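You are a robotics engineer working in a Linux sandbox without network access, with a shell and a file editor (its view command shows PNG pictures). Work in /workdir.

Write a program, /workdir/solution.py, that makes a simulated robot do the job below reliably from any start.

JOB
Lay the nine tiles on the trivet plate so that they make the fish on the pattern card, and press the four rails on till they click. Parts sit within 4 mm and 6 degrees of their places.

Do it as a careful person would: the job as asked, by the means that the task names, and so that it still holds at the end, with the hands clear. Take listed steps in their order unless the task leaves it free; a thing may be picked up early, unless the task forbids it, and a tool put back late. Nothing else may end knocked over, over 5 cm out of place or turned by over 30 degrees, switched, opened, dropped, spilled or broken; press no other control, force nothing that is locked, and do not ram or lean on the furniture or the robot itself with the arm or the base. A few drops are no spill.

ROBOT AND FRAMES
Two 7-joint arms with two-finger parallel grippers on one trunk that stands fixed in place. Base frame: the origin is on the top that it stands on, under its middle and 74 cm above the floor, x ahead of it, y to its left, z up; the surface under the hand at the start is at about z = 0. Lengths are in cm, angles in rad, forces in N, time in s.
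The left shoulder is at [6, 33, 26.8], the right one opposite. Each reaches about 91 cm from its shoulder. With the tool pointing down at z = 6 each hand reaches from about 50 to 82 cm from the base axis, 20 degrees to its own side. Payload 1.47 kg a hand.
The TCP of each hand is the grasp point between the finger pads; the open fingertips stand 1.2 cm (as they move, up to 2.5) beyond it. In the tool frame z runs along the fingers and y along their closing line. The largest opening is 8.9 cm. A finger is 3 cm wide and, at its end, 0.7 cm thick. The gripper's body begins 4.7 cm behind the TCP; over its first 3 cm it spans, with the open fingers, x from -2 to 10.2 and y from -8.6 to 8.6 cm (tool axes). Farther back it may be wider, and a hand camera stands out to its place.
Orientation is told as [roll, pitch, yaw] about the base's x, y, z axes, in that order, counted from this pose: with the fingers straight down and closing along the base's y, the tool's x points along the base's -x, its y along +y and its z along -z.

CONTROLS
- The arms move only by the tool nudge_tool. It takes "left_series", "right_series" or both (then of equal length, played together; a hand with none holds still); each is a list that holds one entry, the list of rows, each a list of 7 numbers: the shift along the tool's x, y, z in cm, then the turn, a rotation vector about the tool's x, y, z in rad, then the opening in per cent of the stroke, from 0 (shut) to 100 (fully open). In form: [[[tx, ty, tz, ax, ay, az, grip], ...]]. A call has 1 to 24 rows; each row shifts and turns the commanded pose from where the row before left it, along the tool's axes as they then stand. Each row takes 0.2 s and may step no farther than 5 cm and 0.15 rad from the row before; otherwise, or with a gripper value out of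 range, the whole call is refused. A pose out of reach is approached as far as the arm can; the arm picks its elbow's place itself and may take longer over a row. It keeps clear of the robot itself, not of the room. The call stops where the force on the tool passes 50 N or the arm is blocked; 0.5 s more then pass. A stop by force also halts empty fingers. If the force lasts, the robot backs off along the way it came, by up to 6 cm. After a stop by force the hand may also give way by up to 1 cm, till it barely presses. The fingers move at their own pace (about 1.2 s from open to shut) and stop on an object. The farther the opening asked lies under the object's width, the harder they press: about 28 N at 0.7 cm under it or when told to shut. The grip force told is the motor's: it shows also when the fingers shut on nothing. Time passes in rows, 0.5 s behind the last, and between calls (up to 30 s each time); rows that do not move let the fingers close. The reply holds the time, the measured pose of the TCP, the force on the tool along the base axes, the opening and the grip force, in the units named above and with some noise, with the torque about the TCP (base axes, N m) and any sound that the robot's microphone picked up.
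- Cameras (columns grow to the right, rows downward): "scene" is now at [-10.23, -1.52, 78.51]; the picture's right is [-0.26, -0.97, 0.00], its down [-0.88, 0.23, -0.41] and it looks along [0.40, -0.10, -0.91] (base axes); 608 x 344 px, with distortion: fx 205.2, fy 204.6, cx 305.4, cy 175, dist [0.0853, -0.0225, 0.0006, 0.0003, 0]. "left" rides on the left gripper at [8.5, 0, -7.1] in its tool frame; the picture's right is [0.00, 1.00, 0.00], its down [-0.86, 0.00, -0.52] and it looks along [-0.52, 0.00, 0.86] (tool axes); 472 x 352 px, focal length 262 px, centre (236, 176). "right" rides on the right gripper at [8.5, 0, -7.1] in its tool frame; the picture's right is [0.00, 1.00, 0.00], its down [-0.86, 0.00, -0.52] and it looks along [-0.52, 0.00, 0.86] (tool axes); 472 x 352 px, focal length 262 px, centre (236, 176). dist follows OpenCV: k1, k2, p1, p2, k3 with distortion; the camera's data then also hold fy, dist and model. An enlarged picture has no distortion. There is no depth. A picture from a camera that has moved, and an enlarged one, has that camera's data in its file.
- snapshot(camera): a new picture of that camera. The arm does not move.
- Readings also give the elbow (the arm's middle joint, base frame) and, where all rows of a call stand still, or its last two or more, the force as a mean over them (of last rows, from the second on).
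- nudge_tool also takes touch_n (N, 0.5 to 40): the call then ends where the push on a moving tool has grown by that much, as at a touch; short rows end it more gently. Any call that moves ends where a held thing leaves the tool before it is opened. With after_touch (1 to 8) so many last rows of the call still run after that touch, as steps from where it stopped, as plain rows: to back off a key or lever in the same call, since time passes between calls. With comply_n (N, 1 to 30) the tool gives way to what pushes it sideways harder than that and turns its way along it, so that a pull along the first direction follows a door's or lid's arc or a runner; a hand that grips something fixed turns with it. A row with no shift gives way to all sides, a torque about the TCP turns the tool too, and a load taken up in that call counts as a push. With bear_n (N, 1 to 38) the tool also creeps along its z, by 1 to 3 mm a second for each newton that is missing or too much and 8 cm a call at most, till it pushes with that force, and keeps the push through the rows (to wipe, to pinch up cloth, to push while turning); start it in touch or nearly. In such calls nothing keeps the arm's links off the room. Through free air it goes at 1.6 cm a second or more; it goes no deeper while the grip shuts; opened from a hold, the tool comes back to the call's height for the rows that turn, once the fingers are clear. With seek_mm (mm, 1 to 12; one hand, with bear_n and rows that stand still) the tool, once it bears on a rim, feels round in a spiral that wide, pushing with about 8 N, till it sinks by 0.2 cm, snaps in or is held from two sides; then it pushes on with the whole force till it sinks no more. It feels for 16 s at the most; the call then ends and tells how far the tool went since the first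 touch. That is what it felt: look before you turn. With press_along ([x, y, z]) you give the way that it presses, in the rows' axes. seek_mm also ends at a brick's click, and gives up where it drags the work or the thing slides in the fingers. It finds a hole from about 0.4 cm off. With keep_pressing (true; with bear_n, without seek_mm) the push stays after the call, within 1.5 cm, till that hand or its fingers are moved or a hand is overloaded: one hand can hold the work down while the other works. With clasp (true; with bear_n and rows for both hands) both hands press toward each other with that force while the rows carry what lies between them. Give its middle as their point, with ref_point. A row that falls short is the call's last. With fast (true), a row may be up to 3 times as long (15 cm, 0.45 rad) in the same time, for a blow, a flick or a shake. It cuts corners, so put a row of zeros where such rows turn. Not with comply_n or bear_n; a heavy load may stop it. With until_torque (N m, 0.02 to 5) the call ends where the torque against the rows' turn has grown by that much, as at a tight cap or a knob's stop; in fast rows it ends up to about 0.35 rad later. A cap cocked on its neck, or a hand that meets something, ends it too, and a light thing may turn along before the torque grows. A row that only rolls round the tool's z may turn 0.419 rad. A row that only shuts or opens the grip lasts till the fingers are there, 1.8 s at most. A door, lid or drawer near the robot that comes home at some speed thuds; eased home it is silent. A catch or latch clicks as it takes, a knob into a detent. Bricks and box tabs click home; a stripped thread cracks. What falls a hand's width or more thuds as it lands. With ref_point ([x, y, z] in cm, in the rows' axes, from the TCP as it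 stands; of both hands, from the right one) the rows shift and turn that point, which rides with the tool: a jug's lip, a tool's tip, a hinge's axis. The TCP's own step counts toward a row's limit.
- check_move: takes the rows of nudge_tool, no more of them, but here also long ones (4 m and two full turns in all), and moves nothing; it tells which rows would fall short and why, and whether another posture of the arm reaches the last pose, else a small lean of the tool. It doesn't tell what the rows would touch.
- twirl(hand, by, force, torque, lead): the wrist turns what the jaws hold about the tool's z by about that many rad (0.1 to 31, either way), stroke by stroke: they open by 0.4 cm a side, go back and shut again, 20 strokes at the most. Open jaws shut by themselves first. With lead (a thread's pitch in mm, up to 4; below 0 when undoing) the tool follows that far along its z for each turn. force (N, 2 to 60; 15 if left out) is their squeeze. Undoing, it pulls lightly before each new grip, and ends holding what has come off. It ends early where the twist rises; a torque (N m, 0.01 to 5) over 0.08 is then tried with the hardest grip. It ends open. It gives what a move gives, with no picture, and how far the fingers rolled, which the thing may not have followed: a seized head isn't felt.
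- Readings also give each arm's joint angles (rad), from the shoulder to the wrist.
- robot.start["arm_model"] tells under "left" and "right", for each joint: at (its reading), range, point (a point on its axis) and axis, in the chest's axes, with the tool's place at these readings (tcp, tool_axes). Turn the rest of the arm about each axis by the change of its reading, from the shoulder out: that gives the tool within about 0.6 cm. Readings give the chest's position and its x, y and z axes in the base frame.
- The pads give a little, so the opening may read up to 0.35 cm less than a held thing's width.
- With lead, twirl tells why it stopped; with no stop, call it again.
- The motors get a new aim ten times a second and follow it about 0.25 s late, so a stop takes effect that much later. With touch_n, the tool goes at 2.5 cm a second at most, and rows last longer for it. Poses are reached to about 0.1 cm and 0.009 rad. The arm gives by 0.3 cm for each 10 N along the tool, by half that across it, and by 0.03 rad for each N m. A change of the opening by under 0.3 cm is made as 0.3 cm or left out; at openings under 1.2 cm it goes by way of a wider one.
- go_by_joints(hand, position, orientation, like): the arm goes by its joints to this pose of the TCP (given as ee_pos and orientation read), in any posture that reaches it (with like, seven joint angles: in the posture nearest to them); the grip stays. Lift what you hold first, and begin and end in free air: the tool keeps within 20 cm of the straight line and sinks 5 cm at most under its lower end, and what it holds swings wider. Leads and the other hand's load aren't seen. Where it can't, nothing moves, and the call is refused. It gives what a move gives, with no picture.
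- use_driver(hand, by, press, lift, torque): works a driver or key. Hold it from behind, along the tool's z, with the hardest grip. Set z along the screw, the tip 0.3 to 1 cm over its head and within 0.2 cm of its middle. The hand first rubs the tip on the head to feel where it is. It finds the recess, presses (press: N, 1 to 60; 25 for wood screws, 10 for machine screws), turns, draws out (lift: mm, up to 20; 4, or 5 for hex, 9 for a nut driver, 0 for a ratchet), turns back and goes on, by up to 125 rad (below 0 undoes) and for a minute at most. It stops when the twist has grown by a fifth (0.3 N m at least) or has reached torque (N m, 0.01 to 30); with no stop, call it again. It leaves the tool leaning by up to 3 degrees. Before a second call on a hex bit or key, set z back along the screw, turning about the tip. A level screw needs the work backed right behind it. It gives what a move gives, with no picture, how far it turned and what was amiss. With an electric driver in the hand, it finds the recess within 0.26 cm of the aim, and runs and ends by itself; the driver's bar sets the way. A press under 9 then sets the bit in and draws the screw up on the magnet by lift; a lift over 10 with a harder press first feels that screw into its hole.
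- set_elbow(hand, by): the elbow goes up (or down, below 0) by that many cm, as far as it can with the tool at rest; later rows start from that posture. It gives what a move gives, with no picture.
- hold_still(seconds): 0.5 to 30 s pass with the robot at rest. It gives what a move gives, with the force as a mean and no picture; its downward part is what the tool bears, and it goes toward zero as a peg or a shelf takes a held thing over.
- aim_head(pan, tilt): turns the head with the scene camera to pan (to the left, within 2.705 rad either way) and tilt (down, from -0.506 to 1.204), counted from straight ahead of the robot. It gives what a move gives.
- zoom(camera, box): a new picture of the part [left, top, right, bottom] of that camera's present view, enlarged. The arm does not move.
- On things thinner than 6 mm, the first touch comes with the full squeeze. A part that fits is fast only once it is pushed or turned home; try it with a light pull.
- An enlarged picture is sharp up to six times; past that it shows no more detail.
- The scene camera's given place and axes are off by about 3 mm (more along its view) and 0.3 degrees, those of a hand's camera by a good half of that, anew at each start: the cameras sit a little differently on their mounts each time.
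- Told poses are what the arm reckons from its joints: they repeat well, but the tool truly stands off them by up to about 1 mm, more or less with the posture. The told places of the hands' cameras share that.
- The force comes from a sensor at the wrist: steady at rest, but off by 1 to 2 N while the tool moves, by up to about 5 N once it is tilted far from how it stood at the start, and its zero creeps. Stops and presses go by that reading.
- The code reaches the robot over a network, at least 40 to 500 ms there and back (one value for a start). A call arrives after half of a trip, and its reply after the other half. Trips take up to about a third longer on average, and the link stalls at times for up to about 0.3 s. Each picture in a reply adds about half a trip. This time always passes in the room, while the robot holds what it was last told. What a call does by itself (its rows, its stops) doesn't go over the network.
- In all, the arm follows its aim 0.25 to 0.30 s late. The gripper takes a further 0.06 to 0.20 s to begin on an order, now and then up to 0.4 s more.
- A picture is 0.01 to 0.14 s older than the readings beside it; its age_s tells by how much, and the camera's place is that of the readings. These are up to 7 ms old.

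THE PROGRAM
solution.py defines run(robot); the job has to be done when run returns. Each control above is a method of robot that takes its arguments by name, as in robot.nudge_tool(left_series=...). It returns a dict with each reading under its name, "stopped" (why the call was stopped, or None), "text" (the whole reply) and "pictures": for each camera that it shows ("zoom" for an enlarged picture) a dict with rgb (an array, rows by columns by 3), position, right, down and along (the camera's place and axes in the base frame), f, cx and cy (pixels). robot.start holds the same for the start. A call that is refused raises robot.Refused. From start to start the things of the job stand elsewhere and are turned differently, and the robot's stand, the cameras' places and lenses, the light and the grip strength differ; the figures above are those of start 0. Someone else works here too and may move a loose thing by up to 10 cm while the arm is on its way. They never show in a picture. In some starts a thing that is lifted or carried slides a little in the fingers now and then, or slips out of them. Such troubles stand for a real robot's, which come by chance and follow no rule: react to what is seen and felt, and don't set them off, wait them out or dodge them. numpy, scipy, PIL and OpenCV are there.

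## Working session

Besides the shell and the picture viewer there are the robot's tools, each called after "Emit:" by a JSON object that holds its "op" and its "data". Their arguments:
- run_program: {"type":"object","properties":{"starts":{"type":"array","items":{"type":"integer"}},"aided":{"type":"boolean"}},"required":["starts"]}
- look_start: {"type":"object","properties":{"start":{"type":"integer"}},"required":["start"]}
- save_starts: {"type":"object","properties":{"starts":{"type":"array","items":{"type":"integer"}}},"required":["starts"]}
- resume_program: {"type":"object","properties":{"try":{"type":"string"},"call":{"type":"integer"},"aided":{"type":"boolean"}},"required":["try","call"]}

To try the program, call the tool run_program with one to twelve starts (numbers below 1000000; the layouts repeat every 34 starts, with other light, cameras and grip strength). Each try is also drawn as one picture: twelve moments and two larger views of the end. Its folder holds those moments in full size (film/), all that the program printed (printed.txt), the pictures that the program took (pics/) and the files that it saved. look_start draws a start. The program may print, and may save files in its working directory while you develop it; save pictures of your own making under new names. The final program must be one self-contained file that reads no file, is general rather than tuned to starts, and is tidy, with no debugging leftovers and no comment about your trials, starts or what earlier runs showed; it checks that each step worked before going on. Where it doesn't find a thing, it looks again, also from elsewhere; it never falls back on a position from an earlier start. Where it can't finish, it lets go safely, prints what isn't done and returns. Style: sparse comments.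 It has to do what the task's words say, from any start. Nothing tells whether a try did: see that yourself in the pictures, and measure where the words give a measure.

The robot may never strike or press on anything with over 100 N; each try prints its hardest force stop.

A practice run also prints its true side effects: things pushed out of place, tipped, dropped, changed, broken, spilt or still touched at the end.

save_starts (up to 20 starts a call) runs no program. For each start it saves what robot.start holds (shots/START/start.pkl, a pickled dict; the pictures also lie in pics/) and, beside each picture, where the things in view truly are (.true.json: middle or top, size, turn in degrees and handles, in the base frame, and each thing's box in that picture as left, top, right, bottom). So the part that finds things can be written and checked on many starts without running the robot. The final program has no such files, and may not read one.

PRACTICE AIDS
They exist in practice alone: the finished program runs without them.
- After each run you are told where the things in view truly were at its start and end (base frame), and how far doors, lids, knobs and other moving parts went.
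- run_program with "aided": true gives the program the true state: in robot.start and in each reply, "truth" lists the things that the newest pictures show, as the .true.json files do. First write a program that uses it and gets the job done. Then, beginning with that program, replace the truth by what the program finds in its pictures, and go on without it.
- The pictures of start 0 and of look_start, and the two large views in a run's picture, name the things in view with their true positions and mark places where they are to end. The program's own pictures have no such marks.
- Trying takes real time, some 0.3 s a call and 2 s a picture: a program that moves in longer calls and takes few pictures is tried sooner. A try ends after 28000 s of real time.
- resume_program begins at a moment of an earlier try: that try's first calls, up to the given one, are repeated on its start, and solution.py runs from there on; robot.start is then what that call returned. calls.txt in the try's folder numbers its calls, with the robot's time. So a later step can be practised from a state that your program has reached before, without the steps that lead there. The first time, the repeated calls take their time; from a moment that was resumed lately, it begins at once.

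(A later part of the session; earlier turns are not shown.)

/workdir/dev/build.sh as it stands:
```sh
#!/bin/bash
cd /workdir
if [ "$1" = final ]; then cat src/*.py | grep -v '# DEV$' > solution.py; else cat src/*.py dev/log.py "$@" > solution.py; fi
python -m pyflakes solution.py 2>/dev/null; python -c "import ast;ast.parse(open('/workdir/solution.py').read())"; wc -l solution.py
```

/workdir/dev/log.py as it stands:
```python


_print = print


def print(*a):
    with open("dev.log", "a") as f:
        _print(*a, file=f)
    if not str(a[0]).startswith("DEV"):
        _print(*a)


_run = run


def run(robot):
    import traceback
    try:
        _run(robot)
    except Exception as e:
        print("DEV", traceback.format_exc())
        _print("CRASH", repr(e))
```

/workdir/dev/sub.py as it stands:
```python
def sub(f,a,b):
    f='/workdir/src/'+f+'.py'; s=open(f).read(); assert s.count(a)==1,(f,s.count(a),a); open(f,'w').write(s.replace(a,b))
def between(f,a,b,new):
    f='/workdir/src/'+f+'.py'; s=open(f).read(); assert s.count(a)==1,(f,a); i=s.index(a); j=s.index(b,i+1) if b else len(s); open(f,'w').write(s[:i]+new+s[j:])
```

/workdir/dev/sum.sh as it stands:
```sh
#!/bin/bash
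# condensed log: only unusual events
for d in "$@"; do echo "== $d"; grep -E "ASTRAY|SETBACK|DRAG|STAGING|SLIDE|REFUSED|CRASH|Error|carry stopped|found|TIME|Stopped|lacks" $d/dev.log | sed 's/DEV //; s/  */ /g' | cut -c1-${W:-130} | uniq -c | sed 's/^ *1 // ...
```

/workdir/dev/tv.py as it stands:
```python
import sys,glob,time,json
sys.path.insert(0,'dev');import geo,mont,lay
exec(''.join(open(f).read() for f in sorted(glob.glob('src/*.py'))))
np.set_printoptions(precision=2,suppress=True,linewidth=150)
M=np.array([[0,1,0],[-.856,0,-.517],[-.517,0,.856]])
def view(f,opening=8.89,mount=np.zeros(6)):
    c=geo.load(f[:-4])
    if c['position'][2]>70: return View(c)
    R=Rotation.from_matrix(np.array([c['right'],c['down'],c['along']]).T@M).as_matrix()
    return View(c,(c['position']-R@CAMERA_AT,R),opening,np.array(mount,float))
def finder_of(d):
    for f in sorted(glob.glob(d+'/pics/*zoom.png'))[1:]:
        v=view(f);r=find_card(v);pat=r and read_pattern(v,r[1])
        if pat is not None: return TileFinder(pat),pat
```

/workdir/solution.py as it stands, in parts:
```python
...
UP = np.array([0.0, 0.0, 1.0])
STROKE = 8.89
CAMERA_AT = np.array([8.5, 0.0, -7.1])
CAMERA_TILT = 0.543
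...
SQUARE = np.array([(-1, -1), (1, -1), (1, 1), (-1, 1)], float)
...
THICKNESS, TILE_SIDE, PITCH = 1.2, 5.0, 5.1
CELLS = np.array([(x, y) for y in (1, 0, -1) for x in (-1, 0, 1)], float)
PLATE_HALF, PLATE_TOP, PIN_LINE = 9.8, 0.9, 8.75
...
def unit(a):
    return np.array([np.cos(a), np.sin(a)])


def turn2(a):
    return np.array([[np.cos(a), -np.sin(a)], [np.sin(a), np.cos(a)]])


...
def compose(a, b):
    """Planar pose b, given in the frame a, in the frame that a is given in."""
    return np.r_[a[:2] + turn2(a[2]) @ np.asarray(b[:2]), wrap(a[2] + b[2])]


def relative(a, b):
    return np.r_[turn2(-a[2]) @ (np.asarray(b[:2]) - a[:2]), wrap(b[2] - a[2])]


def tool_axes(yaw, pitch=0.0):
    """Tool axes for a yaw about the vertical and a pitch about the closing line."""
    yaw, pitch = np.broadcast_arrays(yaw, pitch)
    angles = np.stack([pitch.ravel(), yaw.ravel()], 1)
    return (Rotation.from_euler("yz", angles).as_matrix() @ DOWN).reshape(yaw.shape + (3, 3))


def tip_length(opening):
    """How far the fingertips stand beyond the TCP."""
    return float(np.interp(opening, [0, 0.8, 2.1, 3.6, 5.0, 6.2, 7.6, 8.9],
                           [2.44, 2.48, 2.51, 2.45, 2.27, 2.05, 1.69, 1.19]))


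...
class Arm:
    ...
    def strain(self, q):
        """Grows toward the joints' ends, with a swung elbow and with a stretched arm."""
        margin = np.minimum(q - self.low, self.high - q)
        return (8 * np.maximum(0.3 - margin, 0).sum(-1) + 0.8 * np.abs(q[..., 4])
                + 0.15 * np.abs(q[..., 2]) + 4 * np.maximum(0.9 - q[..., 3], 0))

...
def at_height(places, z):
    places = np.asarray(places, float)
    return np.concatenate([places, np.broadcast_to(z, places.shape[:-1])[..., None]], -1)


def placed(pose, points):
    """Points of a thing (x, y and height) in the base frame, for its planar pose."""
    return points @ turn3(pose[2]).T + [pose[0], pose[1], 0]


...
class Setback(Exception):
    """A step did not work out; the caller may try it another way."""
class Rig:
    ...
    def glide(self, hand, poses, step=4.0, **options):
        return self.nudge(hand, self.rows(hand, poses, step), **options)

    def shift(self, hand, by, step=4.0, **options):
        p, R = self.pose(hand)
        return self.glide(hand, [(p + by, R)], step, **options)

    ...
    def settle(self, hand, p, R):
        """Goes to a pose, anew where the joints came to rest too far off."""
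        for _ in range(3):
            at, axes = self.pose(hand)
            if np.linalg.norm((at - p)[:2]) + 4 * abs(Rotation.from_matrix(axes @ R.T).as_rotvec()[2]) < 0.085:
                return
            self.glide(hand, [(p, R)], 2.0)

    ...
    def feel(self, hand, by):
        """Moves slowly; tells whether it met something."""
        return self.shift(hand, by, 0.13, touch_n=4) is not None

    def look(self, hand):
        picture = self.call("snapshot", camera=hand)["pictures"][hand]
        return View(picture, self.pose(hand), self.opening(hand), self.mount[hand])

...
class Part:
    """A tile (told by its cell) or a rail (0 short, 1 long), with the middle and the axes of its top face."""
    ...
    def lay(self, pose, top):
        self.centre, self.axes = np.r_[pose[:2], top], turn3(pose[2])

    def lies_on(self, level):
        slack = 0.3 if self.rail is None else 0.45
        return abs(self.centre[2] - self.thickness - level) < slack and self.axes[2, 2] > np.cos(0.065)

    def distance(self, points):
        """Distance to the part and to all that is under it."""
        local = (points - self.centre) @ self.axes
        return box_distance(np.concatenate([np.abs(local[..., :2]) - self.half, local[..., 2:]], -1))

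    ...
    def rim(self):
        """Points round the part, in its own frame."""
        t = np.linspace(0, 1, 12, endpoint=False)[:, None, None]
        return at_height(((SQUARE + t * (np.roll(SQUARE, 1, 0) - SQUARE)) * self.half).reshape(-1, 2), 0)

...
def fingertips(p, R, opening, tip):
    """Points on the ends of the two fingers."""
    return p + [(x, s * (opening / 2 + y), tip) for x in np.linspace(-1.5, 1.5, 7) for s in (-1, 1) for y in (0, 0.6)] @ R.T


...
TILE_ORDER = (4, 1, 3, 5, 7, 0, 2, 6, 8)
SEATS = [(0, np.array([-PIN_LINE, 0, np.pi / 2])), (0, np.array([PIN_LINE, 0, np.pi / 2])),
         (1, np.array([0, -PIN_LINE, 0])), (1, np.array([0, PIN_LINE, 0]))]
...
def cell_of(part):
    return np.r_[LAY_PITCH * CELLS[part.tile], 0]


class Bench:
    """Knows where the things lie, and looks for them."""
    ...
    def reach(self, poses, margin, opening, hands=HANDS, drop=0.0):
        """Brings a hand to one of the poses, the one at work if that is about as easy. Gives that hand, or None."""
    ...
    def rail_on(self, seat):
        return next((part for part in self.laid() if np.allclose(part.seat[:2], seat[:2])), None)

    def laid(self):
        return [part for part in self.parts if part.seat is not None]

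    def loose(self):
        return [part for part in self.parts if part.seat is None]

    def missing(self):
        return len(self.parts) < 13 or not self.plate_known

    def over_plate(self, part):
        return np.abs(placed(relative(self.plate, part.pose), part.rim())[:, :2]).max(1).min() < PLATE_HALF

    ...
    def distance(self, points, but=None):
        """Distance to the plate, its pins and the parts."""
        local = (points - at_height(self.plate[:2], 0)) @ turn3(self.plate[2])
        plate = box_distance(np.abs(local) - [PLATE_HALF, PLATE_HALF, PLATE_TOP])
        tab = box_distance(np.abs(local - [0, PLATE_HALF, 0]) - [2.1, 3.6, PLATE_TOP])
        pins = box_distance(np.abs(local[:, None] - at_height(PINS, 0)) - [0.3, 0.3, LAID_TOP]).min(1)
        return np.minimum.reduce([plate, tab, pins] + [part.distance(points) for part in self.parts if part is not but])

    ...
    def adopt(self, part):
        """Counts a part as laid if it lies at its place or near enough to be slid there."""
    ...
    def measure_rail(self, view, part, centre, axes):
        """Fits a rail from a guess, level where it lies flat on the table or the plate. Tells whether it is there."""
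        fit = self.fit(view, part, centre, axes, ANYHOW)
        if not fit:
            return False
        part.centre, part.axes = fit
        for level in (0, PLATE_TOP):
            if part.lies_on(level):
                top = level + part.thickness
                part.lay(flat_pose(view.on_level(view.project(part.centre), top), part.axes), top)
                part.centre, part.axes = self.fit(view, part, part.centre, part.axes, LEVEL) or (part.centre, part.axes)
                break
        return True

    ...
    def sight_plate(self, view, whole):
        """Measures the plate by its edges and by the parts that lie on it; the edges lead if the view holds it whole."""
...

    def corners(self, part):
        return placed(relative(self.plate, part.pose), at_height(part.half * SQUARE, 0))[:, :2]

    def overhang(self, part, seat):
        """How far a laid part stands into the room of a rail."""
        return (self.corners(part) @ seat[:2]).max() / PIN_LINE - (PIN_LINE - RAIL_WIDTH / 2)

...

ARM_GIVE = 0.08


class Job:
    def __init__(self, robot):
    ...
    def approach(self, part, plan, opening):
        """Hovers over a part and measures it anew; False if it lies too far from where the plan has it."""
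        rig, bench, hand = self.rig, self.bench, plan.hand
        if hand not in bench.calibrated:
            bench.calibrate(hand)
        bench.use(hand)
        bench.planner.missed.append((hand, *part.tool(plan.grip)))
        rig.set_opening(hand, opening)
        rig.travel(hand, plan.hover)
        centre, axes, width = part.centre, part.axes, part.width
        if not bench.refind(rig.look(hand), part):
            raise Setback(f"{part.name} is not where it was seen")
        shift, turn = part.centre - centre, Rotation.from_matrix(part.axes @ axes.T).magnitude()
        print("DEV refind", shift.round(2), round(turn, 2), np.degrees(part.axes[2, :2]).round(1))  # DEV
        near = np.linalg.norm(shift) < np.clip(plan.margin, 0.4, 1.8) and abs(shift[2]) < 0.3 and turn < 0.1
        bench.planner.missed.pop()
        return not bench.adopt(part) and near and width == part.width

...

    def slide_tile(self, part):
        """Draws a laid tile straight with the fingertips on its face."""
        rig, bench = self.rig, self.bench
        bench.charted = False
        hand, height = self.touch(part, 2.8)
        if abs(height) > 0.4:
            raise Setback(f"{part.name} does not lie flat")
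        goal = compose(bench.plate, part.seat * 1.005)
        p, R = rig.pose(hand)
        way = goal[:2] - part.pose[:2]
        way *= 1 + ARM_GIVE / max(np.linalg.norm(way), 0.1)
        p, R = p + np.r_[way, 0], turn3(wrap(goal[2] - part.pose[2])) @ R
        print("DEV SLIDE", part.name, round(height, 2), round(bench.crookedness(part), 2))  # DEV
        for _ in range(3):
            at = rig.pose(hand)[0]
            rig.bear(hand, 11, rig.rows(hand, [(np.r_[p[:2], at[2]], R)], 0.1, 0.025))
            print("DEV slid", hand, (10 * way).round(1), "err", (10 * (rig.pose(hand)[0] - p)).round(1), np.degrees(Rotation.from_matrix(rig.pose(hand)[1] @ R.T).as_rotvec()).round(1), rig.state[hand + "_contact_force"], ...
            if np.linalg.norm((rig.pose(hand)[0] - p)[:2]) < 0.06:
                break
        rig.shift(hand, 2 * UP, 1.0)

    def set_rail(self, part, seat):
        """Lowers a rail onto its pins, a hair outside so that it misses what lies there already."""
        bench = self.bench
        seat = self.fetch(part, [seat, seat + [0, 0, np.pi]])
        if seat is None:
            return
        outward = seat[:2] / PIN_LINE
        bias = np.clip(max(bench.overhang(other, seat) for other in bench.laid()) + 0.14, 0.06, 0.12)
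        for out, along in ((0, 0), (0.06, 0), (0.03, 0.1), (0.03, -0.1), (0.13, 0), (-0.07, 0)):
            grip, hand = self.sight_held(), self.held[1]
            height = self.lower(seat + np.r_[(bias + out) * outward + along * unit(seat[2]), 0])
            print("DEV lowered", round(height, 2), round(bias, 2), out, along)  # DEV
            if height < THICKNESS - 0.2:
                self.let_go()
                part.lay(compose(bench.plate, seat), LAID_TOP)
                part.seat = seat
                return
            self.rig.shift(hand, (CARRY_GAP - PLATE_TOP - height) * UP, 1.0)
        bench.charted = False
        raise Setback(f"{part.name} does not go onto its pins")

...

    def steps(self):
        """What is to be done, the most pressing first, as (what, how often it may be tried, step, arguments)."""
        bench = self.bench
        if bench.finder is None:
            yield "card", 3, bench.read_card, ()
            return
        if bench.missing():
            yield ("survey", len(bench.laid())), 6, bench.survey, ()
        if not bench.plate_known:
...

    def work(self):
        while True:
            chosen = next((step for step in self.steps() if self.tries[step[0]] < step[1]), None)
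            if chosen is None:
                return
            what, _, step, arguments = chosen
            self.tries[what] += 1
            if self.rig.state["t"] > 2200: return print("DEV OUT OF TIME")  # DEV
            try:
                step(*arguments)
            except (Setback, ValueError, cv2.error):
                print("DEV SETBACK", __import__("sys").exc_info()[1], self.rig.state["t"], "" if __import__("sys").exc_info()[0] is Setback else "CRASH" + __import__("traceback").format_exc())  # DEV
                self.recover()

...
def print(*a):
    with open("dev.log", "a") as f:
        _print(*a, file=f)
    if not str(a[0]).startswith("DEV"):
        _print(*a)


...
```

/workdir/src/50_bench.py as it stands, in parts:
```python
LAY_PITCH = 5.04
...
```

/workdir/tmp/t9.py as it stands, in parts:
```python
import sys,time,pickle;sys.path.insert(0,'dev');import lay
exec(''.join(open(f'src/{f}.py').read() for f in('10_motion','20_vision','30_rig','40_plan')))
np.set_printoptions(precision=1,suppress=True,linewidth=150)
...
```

```bash
cd /workdir && cp solution.py tmp/sol023.py && cat > tmp/ed1.py <<'EOF'
exec(open('dev/sub.py').read())
sub('10_motion','STROKE = 8.89\n','STROKE, FINGER_HALF = 8.89, 1.5\n')
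sub('10_motion','4 * np.maximum(0.9 - q[..., 3], 0))','7 * np.maximum(1.0 - q[..., 3], 0))')
sub('40_plan','''    return p + [(x, s * (opening / 2 + y), tip) for x in np.linspace(-1.5, 1.5, 7) for s in (-1, 1) for y in (0, 0.6)] @ R.T
''','''    across = np.linspace(-FINGER_HALF, FINGER_HALF, 7)
    return p + [(x, s * (opening / 2 + y), tip) for x in across for s in (-1, 1) for y in (0, 0.6)] @ R.T
''')
sub('50_bench','''        for level in (0, PLATE_TOP):
            if part.lies_on(level):
''','''        alone = self.distance(placed(part.pose, part.rim()) + 0.5 * UP, part).min() > 0.3
        for level in (0, PLATE_TOP):
            if part.lies_on(level) or alone and part.centre[2] < part.thickness + 1:
''')
between('50_bench','    def corners(self, part):',None,'''    def excess(self, tile, outward):
        """How far a laid tile stands out of its cell on one side."""
        corners = placed(relative(self.plate, tile.pose), at_height(TILE_SIDE / 2 * SQUARE, 0))[:, :2]
        return ((corners - tile.seat[:2]) @ outward).max() - TILE_SIDE / 2

    def beside(self, seat):
        """The laid tiles that border on the seat of a tile or rail, as (excess, tile, direction), the worst first."""
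        found = []
        for tile, outward in itertools.product(self.laid(), CELLS[1::2]):
            way = seat[:2] - tile.seat[:2]
            breadth = 1 if np.abs(seat[:2]).max() < PIN_LINE else PLATE_HALF
            if tile.rail is None and 3 < way @ outward < 6 and abs(way @ outward[::-1]) < breadth and seat[:2] @ outward > -6:
                found.append((self.excess(tile, outward), tile, outward))
        return sorted(found, key=lambda entry: -entry[0])
''')
sub('60_job','ARM_GIVE = 0.08\n\n\n','')
between('60_job','    def slide_tile(self, part):','    def set_rail','''    def push_tile(self, part, outward, deeper):
        """Pushes a laid tile back into its cell from one side, with the narrow sides of the fingers."""
        rig, bench = self.rig, self.bench
        across = outward[::-1]
        middle = (part.seat[:2] @ outward + TILE_SIDE / 2 + FINGER_HALF) * outward
        middle += relative(bench.plate, part.pose)[:2] @ across * across
        start = bench.excess(part, outward) + 0.35

        def pose(out, side):
            return compose(bench.plate, np.r_[middle + out * outward + side * across, np.arctan2(*outward[::-1])])

        def room(side, opening):
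            tips = [fingertips(np.r_[at[:2], PLATE_TOP + 0.5], tool_axes(at[2]), opening, 0) for at in (pose(start, side), pose(0.5, side))]
            return min(bench.distance(np.vstack(tips), part).min(), 0.4) + 0.03 * (opening - abs(side))

        side, opening = max(itertools.product(np.linspace(-0.6, 0.6, 13), (2.8, 2.0, 1.3)), key=lambda way: room(*way))
        level, over = PLATE_TOP + 0.5 + tip_length(opening), pose(start, side)
        hovers = [(np.r_[over[:2], level + 4.5], tool_axes(over[2] + turn)) for turn in (0, np.pi)]
        hand = room(side, opening) > 0.2 and bench.reach(hovers, 0.7, opening, drop=4.5)
        if not hand:
            raise Setback(f"there is no room to push {part.name}")
        bench.charted = False
        bench.sight_plate(rig.look(hand), False)
        R = rig.pose(hand)[1]
        begin, end = (np.r_[pose(out, side)[:2], level] for out in (start, -deeper))
        print("DEV PUSH", part.name, hand, outward, "excess", round(start - 0.35, 2), "aim", round(-deeper, 2), round(side, 1), opening, "room", round(room(side, opening), 2), "cam out", bool(R[:2, 0] @ unit(over[2]) > 0))  # DEV
        rig.glide(hand, [(begin + 1.2 * UP, R)])
        rig.settle(hand, begin + 1.2 * UP, R)
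        if not rig.feel(hand, -1.2 * UP):
            rig.glide(hand, [(end, R)], 0.1, touch_n=6)
            print("DEV pushed", (10 * (rig.pose(hand)[0] - end)[:2] @ turn2(over[2])).round(1), round(rig.pose(hand)[0][2] - level, 2), rig.reply["stopped"], rig.state[hand + "_contact_force"])  # DEV
        rig.glide(hand, [(np.r_[begin[:2], rig.pose(hand)[0][2]], R), (begin + 3 * UP, R)], 0.6)

''')
sub('60_job','''        bias = np.clip(max(bench.overhang(other, seat) for other in bench.laid()) + 0.14, 0.06, 0.12)
        for out, along in ((0, 0), (0.06, 0), (0.03, 0.1), (0.03, -0.1), (0.13, 0), (-0.07, 0)):
''','''        bias = np.clip(max((excess for excess, _, _ in bench.beside(seat)), default=0) - 0.02, 0.05, 0.1)
        for out, along in ((0, 0), (0.05, 0), (-0.06, 0), (0, 0.1), (0, -0.1), (0.11, 0)):
''')
between('60_job','    def steps(self):','    def work(self):','''    def clearing(self, seat, limit):
        """Steps that push back the tiles which stand too far into the room of the next part."""
        if not any(map(self.bench.over_plate, self.bench.loose())):
            for excess, tile, outward in self.bench.beside(seat):
                what = "push", tile.tile, *outward
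                if excess > limit:
                    yield what, 6, self.push_tile, (tile, outward, min(0.02 + 0.05 * self.tries[what], 0.15))

    def steps(self):
        """What is to be done, the most pressing first, as (what, how often it may be tried, step, arguments)."""
        bench = self.bench
        if bench.finder is None:
            yield "card", 3, bench.read_card, ()
            return
        if bench.missing():
            yield ("survey", len(bench.laid())), 6, bench.survey, ()
        if not bench.plate_known:
            return
        if not bench.charted:
            yield ("chart", len(bench.laid())), 40, bench.chart, ()
        for index in TILE_ORDER:
            part = bench.tile(index)
            if part is not None and part.seat is None:
                yield from self.clearing(cell_of(part), 0.24)
                yield ("lay", index), 12, self.lay_tile, (part,)
        for number, (kind, seat) in enumerate(SEATS) if sum(part.rail is None for part in bench.laid()) == 9 else ():
            part = bench.rail_on(seat)
            spare = [rail for rail in bench.loose() if rail.rail == kind]
            if part is not None and not part.clicked:
                yield ("press", number), 4, self.press_rail, (part,)
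            elif part is None and spare:
                goal = compose(bench.plate, seat)[:2]
                part = min(spare, key=lambda rail: np.linalg.norm(rail.centre[:2] - goal) - 99 * bench.over_plate(rail))
                yield from self.clearing(seat, 0.11 if self.tries["set", number] < 3 else 0.04)
                yield ("set", number), 12, self.set_rail, (part, seat)

''')
sub('60_job','''        bench.planner.missed.pop()
        return not bench.adopt(part) and near''','''        if near or np.linalg.norm(shift[:2]) > 0.4:
            bench.planner.missed.pop()
        return not bench.adopt(part) and near''')
EOF
python3 tmp/ed1.py && sed -i 's/SLIDE/PUSH/' dev/sum.sh && dev/build.sh && python3 - <<'EOF'
exec(open('/workdir/dev/tv.py').read())
b=Bench.__new__(Bench); b.plate=np.array([30,10,.3]); b.parts=[]
for i in range(9):
    p=Part(np.zeros(3),np.eye(3),tile=i); p.seat=cell_of(p); p.lay(compose(b.plate,p.seat+[0.01*i,0,0]),2.1); b.parts.append(p)
for k,s in SEATS: print(s,[(round(e,2),t.tile,o) for e,t,o in b.beside(s)])
for i in (0,1,4): print(i,[(round(e,2),t.tile,o) for e,t,o in b.beside(b.parts[i].seat)])
EOF
```

```text
2049 solution.py
[-8.75  0.    1.57] [(np.float64(0.0), 1, array([ 0., -1.])), (np.float64(0.0), 0, array([ 0., -1.])), (np.float64(0.0), 6, array([0., 1.])), (np.float64(0.0), 7, array([0., 1.])), (np.float64(0.0), 0, array([-1.,  0.])), (np.float64(-0.03), 3, array([-1.,  0.])), (np.float64(-0.06), 6, array([-1.,  0.]))]
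[8.75 0.   1.57] [(np.float64(0.08), 8, array([1., 0.])), (np.float64(0.05), 5, array([1., 0.])), (np.float64(0.02), 2, array([1., 0.])), (np.float64(0.0), 1, array([ 0., -1.])), (np.float64(0.0), 8, array([0., 1.])), (np.float64(0.0), 7, array([0., 1.])), (np.float64(-0.0), 2, array([ 0., -1.]))]
[ 0.   -8.75  0.  ] [(np.float64(0.06), 6, array([1., 0.])), (np.float64(0.03), 3, array([1., 0.])), (np.float64(-0.0), 6, array([ 0., -1.])), (np.float64(-0.0), 7, array([ 0., -1.])), (np.float64(-0.0), 8, array([ 0., -1.])), (np.float64(-0.05), 5, array([-1.,  0.])), (np.float64(-0.08), 8, array([-1.,  0.]))]
[0.   8.75 0.  ] [(np.float64(0.03), 3, array([1., 0.])), (np.float64(0.0), 2, array([0., 1.])), (np.float64(0.0), 0, array([1., 0.])), (np.float64(-0.0), 0, array([0., 1.])), (np.float64(-0.0), 1, array([0., 1.])), (np.float64(-0.02), 2, array([-1.,  0.])), (np.float64(-0.05), 5, array([-1.,  0.]))]
0 [(np.float64(0.0), 3, array([0., 1.])), (np.float64(-0.01), 1, array([-1.,  0.]))]
1 [(np.float64(0.0), 0, array([1., 0.])), (np.float64(-0.0), 4, array([0., 1.])), (np.float64(-0.02), 2, array([-1.,  0.]))]
4 [(np.float64(0.03), 3, array([1., 0.])), (np.float64(0.0), 1, array([ 0., -1.])), (np.float64(0.0), 7, array([0., 1.])), (np.float64(-0.05), 5, array([-1.,  0.]))]
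```

```bash
cd /workdir && cat > tmp/ed2.py <<'EOF'
exec(open('dev/sub.py').read())
between('50_bench','    def beside(self, seat):',None,'''    def beside(self, seat):
        """The laid tiles that border on the seat of a tile or rail, as (excess, tile, direction), the worst first."""
        found = []
        for tile in (part for part in self.laid() if part.rail is None):
            if np.abs(seat[:2]).max() == PIN_LINE:
                outward = seat[:2] / PIN_LINE
                borders = tile.seat[:2] @ outward > 0
            else:
                outward = np.round((seat[:2] - tile.seat[:2]) / LAY_PITCH)
                borders = np.abs(outward).sum() == 1
            if borders:
                found.append((self.excess(tile, outward), tile, outward))
        return sorted(found, key=lambda entry: -entry[0])
''')
EOF
python3 tmp/ed2.py && dev/build.sh && python3 - <<'EOF'
exec(open('/workdir/dev/tv.py').read())
b=Bench.__new__(Bench); b.plate=np.array([30,10,.3]); b.parts=[]
for i in range(9):
    p=Part(np.zeros(3),np.eye(3),tile=i); p.seat=cell_of(p); p.lay(compose(b.plate,p.seat+[0.01*i,0,0]),2.1); b.parts.append(p)
for k,s in SEATS: print(s,[(float(round(e,2)),t.tile,o.tolist()) for e,t,o in b.beside(s)])
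for i in (0,1,4): print(i,[(float(round(e,2)),t.tile,o.tolist()) for e,t,o in b.beside(b.parts[i].seat)])
# finger placement
class R_: 
    pass
for kind,seat in SEATS[:2]:
    p=Part(np.zeros(3),np.eye(3),rail=kind); p.seat=seat; p.lay(compose(b.plate,seat),2.1); b.parts.append(p)
for t,outward in ((0,[0,1.]),(1,[0,1.]),(8,[0,-1.])):
    part=b.parts[t]; outward=np.array(outward); across=outward[::-1]
    middle=(part.seat[:2]@outward+2.5+1.5)*outward+relative(b.plate,part.pose)[:2]@across*across
    def pose(out,side): return compose(b.plate,np.r_[middle+out*outward+side*across,np.arctan2(*outward[::-1])])
    def room(side,opening):
        tips=[fingertips(np.r_[at[:2],PLATE_TOP+0.5],tool_axes(at[2]),opening,0) for at in (pose(0.5,side),pose(0.5,side))]
        return min(b.distance(np.vstack(tips),part).min(),0.4)+0.03*(opening-abs(side))
    w=max(itertools.product(np.linspace(-0.6,0.6,13),(2.8,2.0,1.3)),key=lambda way:room(*way)); print(t,w,room(*w))
EOF
```

```text
2053 solution.py
[-8.75  0.    1.57] [(0.0, 0, [-1.0, 0.0]), (-0.03, 3, [-1.0, 0.0]), (-0.06, 6, [-1.0, 0.0])]
[8.75 0.   1.57] [(0.08, 8, [1.0, 0.0]), (0.05, 5, [1.0, 0.0]), (0.02, 2, [1.0, 0.0])]
[ 0.   -8.75  0.  ] [(-0.0, 6, [0.0, -1.0]), (-0.0, 7, [0.0, -1.0]), (-0.0, 8, [0.0, -1.0])]
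[0.   8.75 0.  ] [(0.0, 2, [0.0, 1.0]), (-0.0, 0, [0.0, 1.0]), (-0.0, 1, [0.0, 1.0])]
0 [(0.0, 3, [0.0, 1.0]), (-0.01, 1, [-1.0, 0.0])]
1 [(0.0, 0, [1.0, 0.0]), (-0.0, 4, [0.0, 1.0]), (-0.02, 2, [-1.0, 0.0])]
4 [(0.03, 3, [1.0, 0.0]), (0.0, 1, [0.0, -1.0]), (0.0, 7, [0.0, 1.0]), (-0.05, 5, [-1.0, 0.0])]
0 (np.float64(-0.4), 2.8) 0.47200000000000003
1 (np.float64(0.0), 2.8) 0.484
8 (np.float64(-0.3), 2.8) 0.47500000000000003
```

Emit:
{"op": "run_program", "data": {"starts": [44,66,46,48,50,52,53,55]}}

```text
start 44: the program ran to its end; ended at 913 s after 446 calls; force stops 0; side effects: none; picture: runs/024_start44/film.png
truly, at the start (base frame, cm): trivet plate middle [35.8, -20.0, 1.0], turned -90.0 degrees; sgraffito tile middle [22.7, -44.0, 0.6], turned 115.0 degrees; sgraffito tile middle [29.4, 4.4, 0.6], turned 115.0 degrees; sgraffito tile middle [28.3, 17.9, 0.6], turned 44.0 degrees; sgraffito tile middle [35.1, -42.7, 0.6], turned 28.0 degrees; sgraffito tile middle [25.1, -4.7, 0.6], turned 98.0 degrees; sgraffito tile middle [34.3, -59.4, 0.6], turned 34.0 degrees; sgraffito tile middle [17.0, -23.7, 0.6], turned -172.0 degrees; sgraffito tile middle [9.6, 2.2, 0.6], turned 28.0 degrees; sgraffito tile middle [16.6, -9.2, 0.6], turned 58.0 degrees; long rail middle [38.8, 16.0, 0.6], turned -96.0 degrees; short rail middle [57.6, 5.7, 0.6], turned -72.0 degrees; long rail middle [35.0, -34.1, 0.6], turned -10.0 degrees; short rail middle [43.4, -47.1, 0.6], turned -18.0 degrees; pattern card middle [64.5, -24.1, 13.3], turned -85.0 degrees
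truly, at the end (base frame, cm): trivet plate middle [35.8, -20.0, 1.0], turned -90.0 degrees; sgraffito tile middle [39.0, -15.1, 1.5], turned -90.0 degrees; sgraffito tile middle [38.8, -20.1, 1.5], turned -90.0 degrees; sgraffito tile middle [38.9, -25.1, 1.5], turned -90.0 degrees; sgraffito tile middle [34.0, -15.1, 1.5], turned -90.0 degrees; sgraffito tile middle [33.8, -20.1, 1.5], turned -90.0 degrees; sgraffito tile middle [33.8, -25.1, 1.5], turned -89.0 degrees; sgraffito tile middle [29.0, -15.0, 1.5], turned -90.0 degrees; sgraffito tile middle [28.8, -20.0, 1.5], turned -90.0 degrees; sgraffito tile middle [28.8, -25.1, 1.5], turned -89.0 degrees; long rail middle [42.8, -20.0, 1.5], turned -90.0 degrees; short rail middle [34.0, -11.3, 1.5], turned -90.0 degrees; long rail middle [25.3, -20.0, 1.5], turned -90.0 degrees; short rail middle [34.0, -28.8, 1.5], turned 90.0 degrees
The fish is laid and the four rails are pressed on.

start 66: the program ran to its end; ended at 999 s after 485 calls; force stops 0; side effects: none; picture: runs/024_start66/film.png
truly, at the start (base frame, cm): trivet plate middle [23.7, -26.0, 1.0], turned 88.0 degrees; sgraffito tile middle [11.5, -46.0, 0.6], turned 46.0 degrees; sgraffito tile middle [31.2, 0.3, 0.6], turned 13.0 degrees; sgraffito tile middle [21.4, 18.8, 0.6], turned 98.0 degrees; sgraffito tile middle [41.5, -30.9, 0.6], turned -171.0 degrees; sgraffito tile middle [27.3, -10.4, 0.6], turned 156.0 degrees; sgraffito tile middle [23.4, -53.0, 0.6], turned 79.0 degrees; sgraffito tile middle [23.0, -42.1, 0.6], turned 112.0 degrees; sgraffito tile middle [16.6, 4.9, 0.6], turned -153.0 degrees; sgraffito tile middle [47.1, 18.1, 0.6], turned -150.0 degrees; long rail middle [37.2, 1.9, 0.6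], turned -92.0 degrees; short rail middle [51.2, 5.3, 0.6], turned 133.0 degrees; long rail middle [38.8, -53.4, 0.6], turned 69.0 degrees; short rail middle [51.9, -53.9, 0.6], turned 126.0 degrees; pattern card middle [64.0, -24.6, 13.3], turned -85.0 degrees
truly, at the end (base frame, cm): trivet plate middle [23.8, -26.0, 1.0], turned 88.0 degrees; sgraffito tile middle [20.3, -30.9, 1.5], turned 88.0 degrees; sgraffito tile middle [20.7, -25.9, 1.5], turned 88.0 degrees; sgraffito tile middle [20.8, -20.9, 1.5], turned 88.0 degrees; sgraffito tile middle [25.3, -31.1, 1.5], turned 88.0 degrees; sgraffito tile middle [25.7, -26.1, 1.5], turned 88.0 degrees; sgraffito tile middle [25.8, -21.1, 1.5], turned 89.0 degrees; sgraffito tile middle [30.3, -31.3, 1.5], turned 88.0 degrees; sgraffito tile middle [30.7, -26.3, 1.5], turned 88.0 degrees; sgraffito tile middle [30.9, -21.2, 1.5], turned 88.0 degrees; long rail middle [16.8, -25.8, 1.5], turned -92.0 degrees; short rail middle [25.8, -17.3, 1.5], turned 88.0 degrees; long rail middle [34.3, -26.3, 1.5], turned 88.0 degrees; short rail middle [25.3, -34.8, 1.5], turned 88.0 degrees
The fish is laid and the four rails are pressed on.

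start 46: the program ran to its end; ended at 879 s after 534 calls; force stops 0; side effects: none; picture: runs/024_start46/film.png
truly, at the start (base frame, cm): trivet plate middle [36.0, 17.9, 1.0], turned 51.0 degrees; sgraffito tile middle [22.3, 34.2, 0.6], turned -102.0 degrees; sgraffito tile middle [66.6, 29.5, 0.6], turned -170.0 degrees; sgraffito tile middle [-3.3, 23.5, 0.6], turned 113.0 degrees; sgraffito tile middle [44.5, 41.5, 0.6], turned -49.0 degrees; sgraffito tile middle [24.8, -15.6, 0.6], turned -6.0 degrees; sgraffito tile middle [17.9, 9.6, 0.6], turned -179.0 degrees; sgraffito tile middle [41.6, 50.5, 0.6], turned 65.0 degrees; long rail middle [52.7, 33.0, 0.6], turned -166.0 degrees; short rail middle [65.2, 43.7, 0.6], turned -130.0 degrees; long rail middle [19.4, -0.3, 0.6], turned -123.0 degrees; short rail middle [18.6, -9.6, 0.6], turned 136.0 degrees; pattern card middle [54.4, -2.3, 13.3], turned -136.0 degrees
truly, at the end (base frame, cm): trivet plate middle [36.0, 17.9, 1.0], turned 51.0 degrees; sgraffito tile middle [30.4, 15.9, 1.5], turned 51.0 degrees; sgraffito tile middle [33.6, 19.9, 1.5], turned 51.0 degrees; sgraffito tile middle [36.8, 23.8, 1.5], turned 51.0 degrees; sgraffito tile middle [34.3, 12.8, 1.5], turned 51.0 degrees; sgraffito tile middle [37.5, 16.7, 1.5], turned 51.0 degrees; sgraffito tile middle [40.6, 20.6, 1.5], turned 51.0 degrees; sgraffito tile middle [38.2, 9.6, 1.5], turned 51.0 degrees; sgraffito tile middle [41.3, 13.5, 1.5], turned 51.0 degrees; sgraffito tile middle [44.5, 17.4, 1.5], turned 51.0 degrees; long rail middle [44.2, 11.3, 1.5], turned -129.0 degrees; short rail middle [42.9, 23.6, 1.5], turned -129.0 degrees; long rail middle [30.6, 22.3, 1.5], turned -129.0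 degrees; short rail middle [31.9, 10.0, 1.5], turned -129.0 degrees
The fish is laid and the four rails are pressed on.

start 48: the program ran to its end; ended at 692 s after 448 calls; force stops 0; side effects: none; picture: runs/024_start48/film.png
truly, at the start (base frame, cm): trivet plate middle [42.8, 15.6, 1.0], turned 45.0 degrees; sgraffito tile middle [25.0, 10.9, 0.6], turned 91.0 degrees; sgraffito tile middle [41.6, 39.6, 0.6], turned 38.0 degrees; sgraffito tile middle [52.5, 40.5, 0.6], turned -33.0 degrees; sgraffito tile middle [19.6, 3.4, 0.6], turned -34.0 degrees; sgraffito tile middle [41.7, 59.9, 0.6], turned -86.0 degrees; sgraffito tile middle [29.3, 33.4, 0.6], turned 72.0 degrees; sgraffito tile middle [15.2, 21.9, 0.6], turned -46.0 degrees; sgraffito tile middle [55.0, 56.4, 0.6], turned -139.0 degrees; sgraffito tile middle [55.2, 28.2, 0.6], turned 94.0 degrees; long rail middle [65.5, 49.0, 0.6], turned -144.0 degrees; short rail middle [74.1, 26.8, 0.6], turned -174.0 degrees; long rail middle [22.1, -3.1, 0.6], turned -134.0 degrees; short rail middle [24.8, -11.6, 0.6], turned -22.0 degrees; pattern card middle [57.5, -5.1, 13.3], turned -132.0 degrees
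truly, at the end (base frame, cm): trivet plate middle [42.8, 15.6, 1.0], turned 45.0 degrees; sgraffito tile middle [36.9, 14.3, 1.5], turned 45.0 degrees; sgraffito tile middle [40.5, 17.8, 1.5], turned 45.0 degrees; sgraffito tile middle [44.1, 21.3, 1.5], turned 45.0 degrees; sgraffito tile middle [40.4, 10.7, 1.5], turned 45.0 degrees; sgraffito tile middle [44.0, 14.2, 1.5], turned 45.0 degrees; sgraffito tile middle [47.6, 17.7, 1.5], turned 45.0 degrees; sgraffito tile middle [44.0, 7.1, 1.5], turned 45.0 degrees; sgraffito tile middle [47.6, 10.6, 1.5], turned 45.0 degrees; sgraffito tile middle [51.2, 14.1, 1.5], turned 45.0 degrees; long rail middle [38.0, 20.5, 1.5], turned -135.0 degrees; short rail middle [50.3, 20.4, 1.5], turned -136.0 degrees; long rail middle [50.2, 8.0, 1.5], turned -135.0 degrees; short rail middle [37.9, 8.1, 1.5], turned 44.0 degrees
The fish is laid and the four rails are pressed on.

start 50: the program ran to its end; ended at 975 s after 489 calls; force stops 0; side effects: none; picture: runs/024_start50/film.png
truly, at the start (base frame, cm): trivet plate middle [38.9, 24.0, 1.0], turned -93.0 degrees; sgraffito tile middle [28.6, -15.1, 0.6], turned 89.0 degrees; sgraffito tile middle [23.5, 45.9, 0.6], turned 60.0 degrees; sgraffito tile middle [16.7, 23.8, 0.6], turned -125.0 degrees; sgraffito tile middle [56.1, -9.7, 0.6], turned -23.0 degrees; sgraffito tile middle [21.3, 31.7, 0.6], turned 101.0 degrees; sgraffito tile middle [30.3, -2.9, 0.6], turned -108.0 degrees; sgraffito tile middle [18.1, 3.9, 0.6], turned -38.0 degrees; sgraffito tile middle [25.4, 62.8, 0.6], turned -22.0 degrees; sgraffito tile middle [32.2, 49.1, 0.6], turned -84.0 degrees; long rail middle [39.2, 49.0, 0.6], turned 82.0 degrees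; short rail middle [48.0, 48.0, 0.6], turned 155.0 degrees; long rail middle [40.2, -9.9, 0.6], turned -72.0 degrees; short rail middle [49.6, -0.4, 0.6], turned 3.0 degrees; pattern card middle [65.3, 17.3, 13.3], turned -89.0 degrees
truly, at the end (base frame, cm): trivet plate middle [38.9, 24.0, 1.0], turned -93.0 degrees; sgraffito tile middle [42.5, 28.9, 1.5], turned -93.0 degrees; sgraffito tile middle [42.1, 23.9, 1.5], turned -93.0 degrees; sgraffito tile middle [42.0, 18.9, 1.5], turned -93.0 degrees; sgraffito tile middle [37.4, 29.1, 1.5], turned -93.0 degrees; sgraffito tile middle [37.1, 24.1, 1.5], turned -93.0 degrees; sgraffito tile middle [37.0, 19.1, 1.5], turned -93.0 degrees; sgraffito tile middle [32.4, 29.3, 1.5], turned -93.0 degrees; sgraffito tile middle [32.1, 24.3, 1.5], turned -93.0 degrees; sgraffito tile middle [32.0, 19.3, 1.5], turned -93.0 degrees; long rail middle [28.4, 24.6, 1.5], turned 87.0 degrees; short rail middle [37.6, 32.8, 1.5], turned 87.0 degrees; long rail middle [45.9, 23.6, 1.5], turned -93.0 degrees; short rail middle [36.7, 15.4, 1.5], turned 87.0 degrees
The fish is laid and the four rails are pressed on.

start 52: the program ran to its end; ended at 888 s after 445 calls; force stops 0; side effects: none; picture: runs/024_start52/film.png
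truly, at the start (base frame, cm): trivet plate middle [42.4, 16.3, 1.0], turned -133.0 degrees; sgraffito tile middle [26.2, 29.0, 0.6], turned 50.0 degrees; sgraffito tile middle [51.3, 42.7, 0.6], turned 96.0 degrees; sgraffito tile middle [74.4, 51.8, 0.6], turned 152.0 degrees; sgraffito tile middle [23.0, -2.9, 0.6], turned -130.0 degrees; sgraffito tile middle [46.2, 61.2, 0.6], turned -66.0 degrees; sgraffito tile middle [40.7, 38.0, 0.6], turned -131.0 degrees; sgraffito tile middle [15.0, 23.3, 0.6], turned 146.0 degrees; sgraffito tile middle [55.7, 53.7, 0.6], turned -43.0 degrees; sgraffito tile middle [53.4, 33.1, 0.6], turned 130.0 degrees; long rail middle [66.7, 36.5, 0.6], turned -136.0 degrees; short rail middle [73.8, 28.6, 0.6], turned -106.0 degrees; long rail middle [27.1, 4.3, 0.6], turned 147.0 degrees; short rail middle [32.1, -17.7, 0.6], turned 11.0 degrees; pattern card middle [60.0, -3.4, 13.3], turned -135.0 degrees
truly, at the end (base frame, cm): trivet plate middle [42.4, 16.3, 1.0], turned -133.0 degrees; sgraffito tile middle [48.2, 17.8, 1.5], turned -133.0 degrees; sgraffito tile middle [44.7, 14.3, 1.5], turned -133.0 degrees; sgraffito tile middle [41.3, 10.5, 1.5], turned -133.0 degrees; sgraffito tile middle [44.6, 21.3, 1.5], turned -133.0 degrees; sgraffito tile middle [41.0, 17.7, 1.5], turned -133.0 degrees; sgraffito tile middle [37.7, 13.9, 1.5], turned -133.0 degrees; sgraffito tile middle [40.9, 24.7, 1.5], turned -133.0 degrees; sgraffito tile middle [37.4, 21.1, 1.5], turned -133.0 degrees; sgraffito tile middle [34.0, 17.3, 1.5], turned -132.0 degrees; long rail middle [47.4, 11.6, 1.5], turned -133.0 degrees; short rail middle [47.0, 23.9, 1.5], turned -133.0 degrees; long rail middle [34.7, 23.5, 1.5], turned -133.0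 degrees; short rail middle [35.1, 11.2, 1.5], turned 47.0 degrees
The fish is laid and the four rails are pressed on.

start 53: the program ran to its end; ended at 760 s after 438 calls; force stops 0; side effects: none; picture: runs/024_start53/film.png
truly, at the start (base frame, cm): trivet plate middle [40.4, -20.1, 1.0], turned 100.0 degrees; sgraffito tile middle [29.2, -41.5, 0.6], turned -152.0 degrees; sgraffito tile middle [19.1, -6.3, 0.6], turned -157.0 degrees; sgraffito tile middle [39.0, 20.6, 0.6], turned 83.0 degrees; sgraffito tile middle [32.9, -55.4, 0.6], turned 7.0 degrees; sgraffito tile middle [21.9, 7.9, 0.6], turned 19.0 degrees; sgraffito tile middle [17.6, -29.1, 0.6], turned -155.0 degrees; sgraffito tile middle [23.2, -50.8, 0.6], turned 128.0 degrees; sgraffito tile middle [12.7, 19.7, 0.6], turned 154.0 degrees; sgraffito tile middle [48.0, -0.6, 0.6], turned -30.0 degrees; long rail middle [34.5, 2.5, 0.6], turned -65.0 degrees; short rail middle [56.9, 9.5, 0.6], turned 106.0 degrees; long rail middle [40.1, -43.2, 0.6], turned -90.0 degrees; short rail middle [53.0, -49.0, 0.6], turned 97.0 degrees; pattern card middle [64.9, -20.0, 13.3], turned -90.0 degrees
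truly, at the end (base frame, cm): trivet plate middle [40.4, -20.1, 1.0], turned 100.0 degrees; sgraffito tile middle [38.1, -25.7, 1.5], turned 101.0 degrees; sgraffito tile middle [37.2, -20.7, 1.5], turned 100.0 degrees; sgraffito tile middle [26.9, -2.8, 0.6], turned 96.0 degrees; sgraffito tile middle [43.0, -24.7, 1.5], turned 101.0 degrees; sgraffito tile middle [42.1, -19.7, 1.5], turned 101.0 degrees; sgraffito tile middle [40.0, -14.1, 1.5], turned 100.0 degrees; sgraffito tile middle [48.0, -23.8, 1.5], turned 100.0 degrees; sgraffito tile middle [47.1, -18.9, 1.5], turned 100.0 degrees; sgraffito tile middle [46.2, -14.0, 1.5], turned 101.0 degrees; long rail middle [34.5, 2.5, 0.6], turned -65.0 degrees; short rail middle [56.9, 9.5, 0.6], turned 106.0 degrees; long rail middle [40.1, -43.2, 0.6], turned -90.0 degrees; short rail middle [53.0, -49.0, 0.6], turned 97.0 degrees
Not done: tile 3 is not laid; tile 6 is not laid; 4 of the rails are not pressed on.

start 55: the program ran to its end; ended at 949 s after 477 calls; force stops 0; side effects: none; picture: runs/024_start55/film.png
truly, at the start (base frame, cm): trivet plate middle [36.5, -20.2, 1.0], turned -98.0 degrees; sgraffito tile middle [18.9, -39.5, 0.6], turned 48.0 degrees; sgraffito tile middle [14.2, -3.9, 0.6], turned 101.0 degrees; sgraffito tile middle [16.3, -16.1, 0.6], turned 166.0 degrees; sgraffito tile middle [28.7, -53.5, 0.6], turned 147.0 degrees; sgraffito tile middle [32.6, 17.0, 0.6], turned 85.0 degrees; sgraffito tile middle [16.9, -24.7, 0.6], turned 23.0 degrees; sgraffito tile middle [28.0, -37.6, 0.6], turned -120.0 degrees; sgraffito tile middle [30.1, 3.8, 0.6], turned -124.0 degrees; sgraffito tile middle [15.0, 14.1, 0.6], turned 176.0 degrees; long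 rail middle [40.0, 20.6, 0.6], turned -96.0 degrees; short rail middle [47.2, 8.3, 0.6], turned -10.0 degrees; long rail middle [40.6, -44.7, 0.6], turned -95.0 degrees; short rail middle [46.6, -49.0, 0.6], turned 3.0 degrees; pattern card middle [65.0, -23.8, 13.3], turned -89.0 degrees
truly, at the end (base frame, cm): trivet plate middle [36.5, -20.2, 1.0], turned -98.0 degrees; sgraffito tile middle [40.4, -15.7, 1.5], turned -98.0 degrees; sgraffito tile middle [39.7, -20.7, 1.5], turned -97.0 degrees; sgraffito tile middle [39.0, -25.6, 1.5], turned -97.0 degrees; sgraffito tile middle [35.4, -15.1, 1.5], turned -98.0 degrees; sgraffito tile middle [34.7, -20.0, 1.5], turned -97.0 degrees; sgraffito tile middle [34.1, -25.0, 1.5], turned -97.0 degrees; sgraffito tile middle [30.5, -14.3, 1.5], turned -98.0 degrees; sgraffito tile middle [29.8, -19.2, 1.5], turned -97.0 degrees; sgraffito tile middle [29.1, -24.3, 1.5], turned -97.0 degrees; long rail middle [43.4, -21.1, 1.5], turned -98.0 degrees; short rail middle [35.9, -11.3, 1.5], turned -98.0 degrees; long rail middle [26.1, -18.8, 1.5], turned -98.0 degrees; short rail middle [33.6, -28.6, 1.5], turned 82.0 degrees
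The fish is laid and the four rails are pressed on.
```

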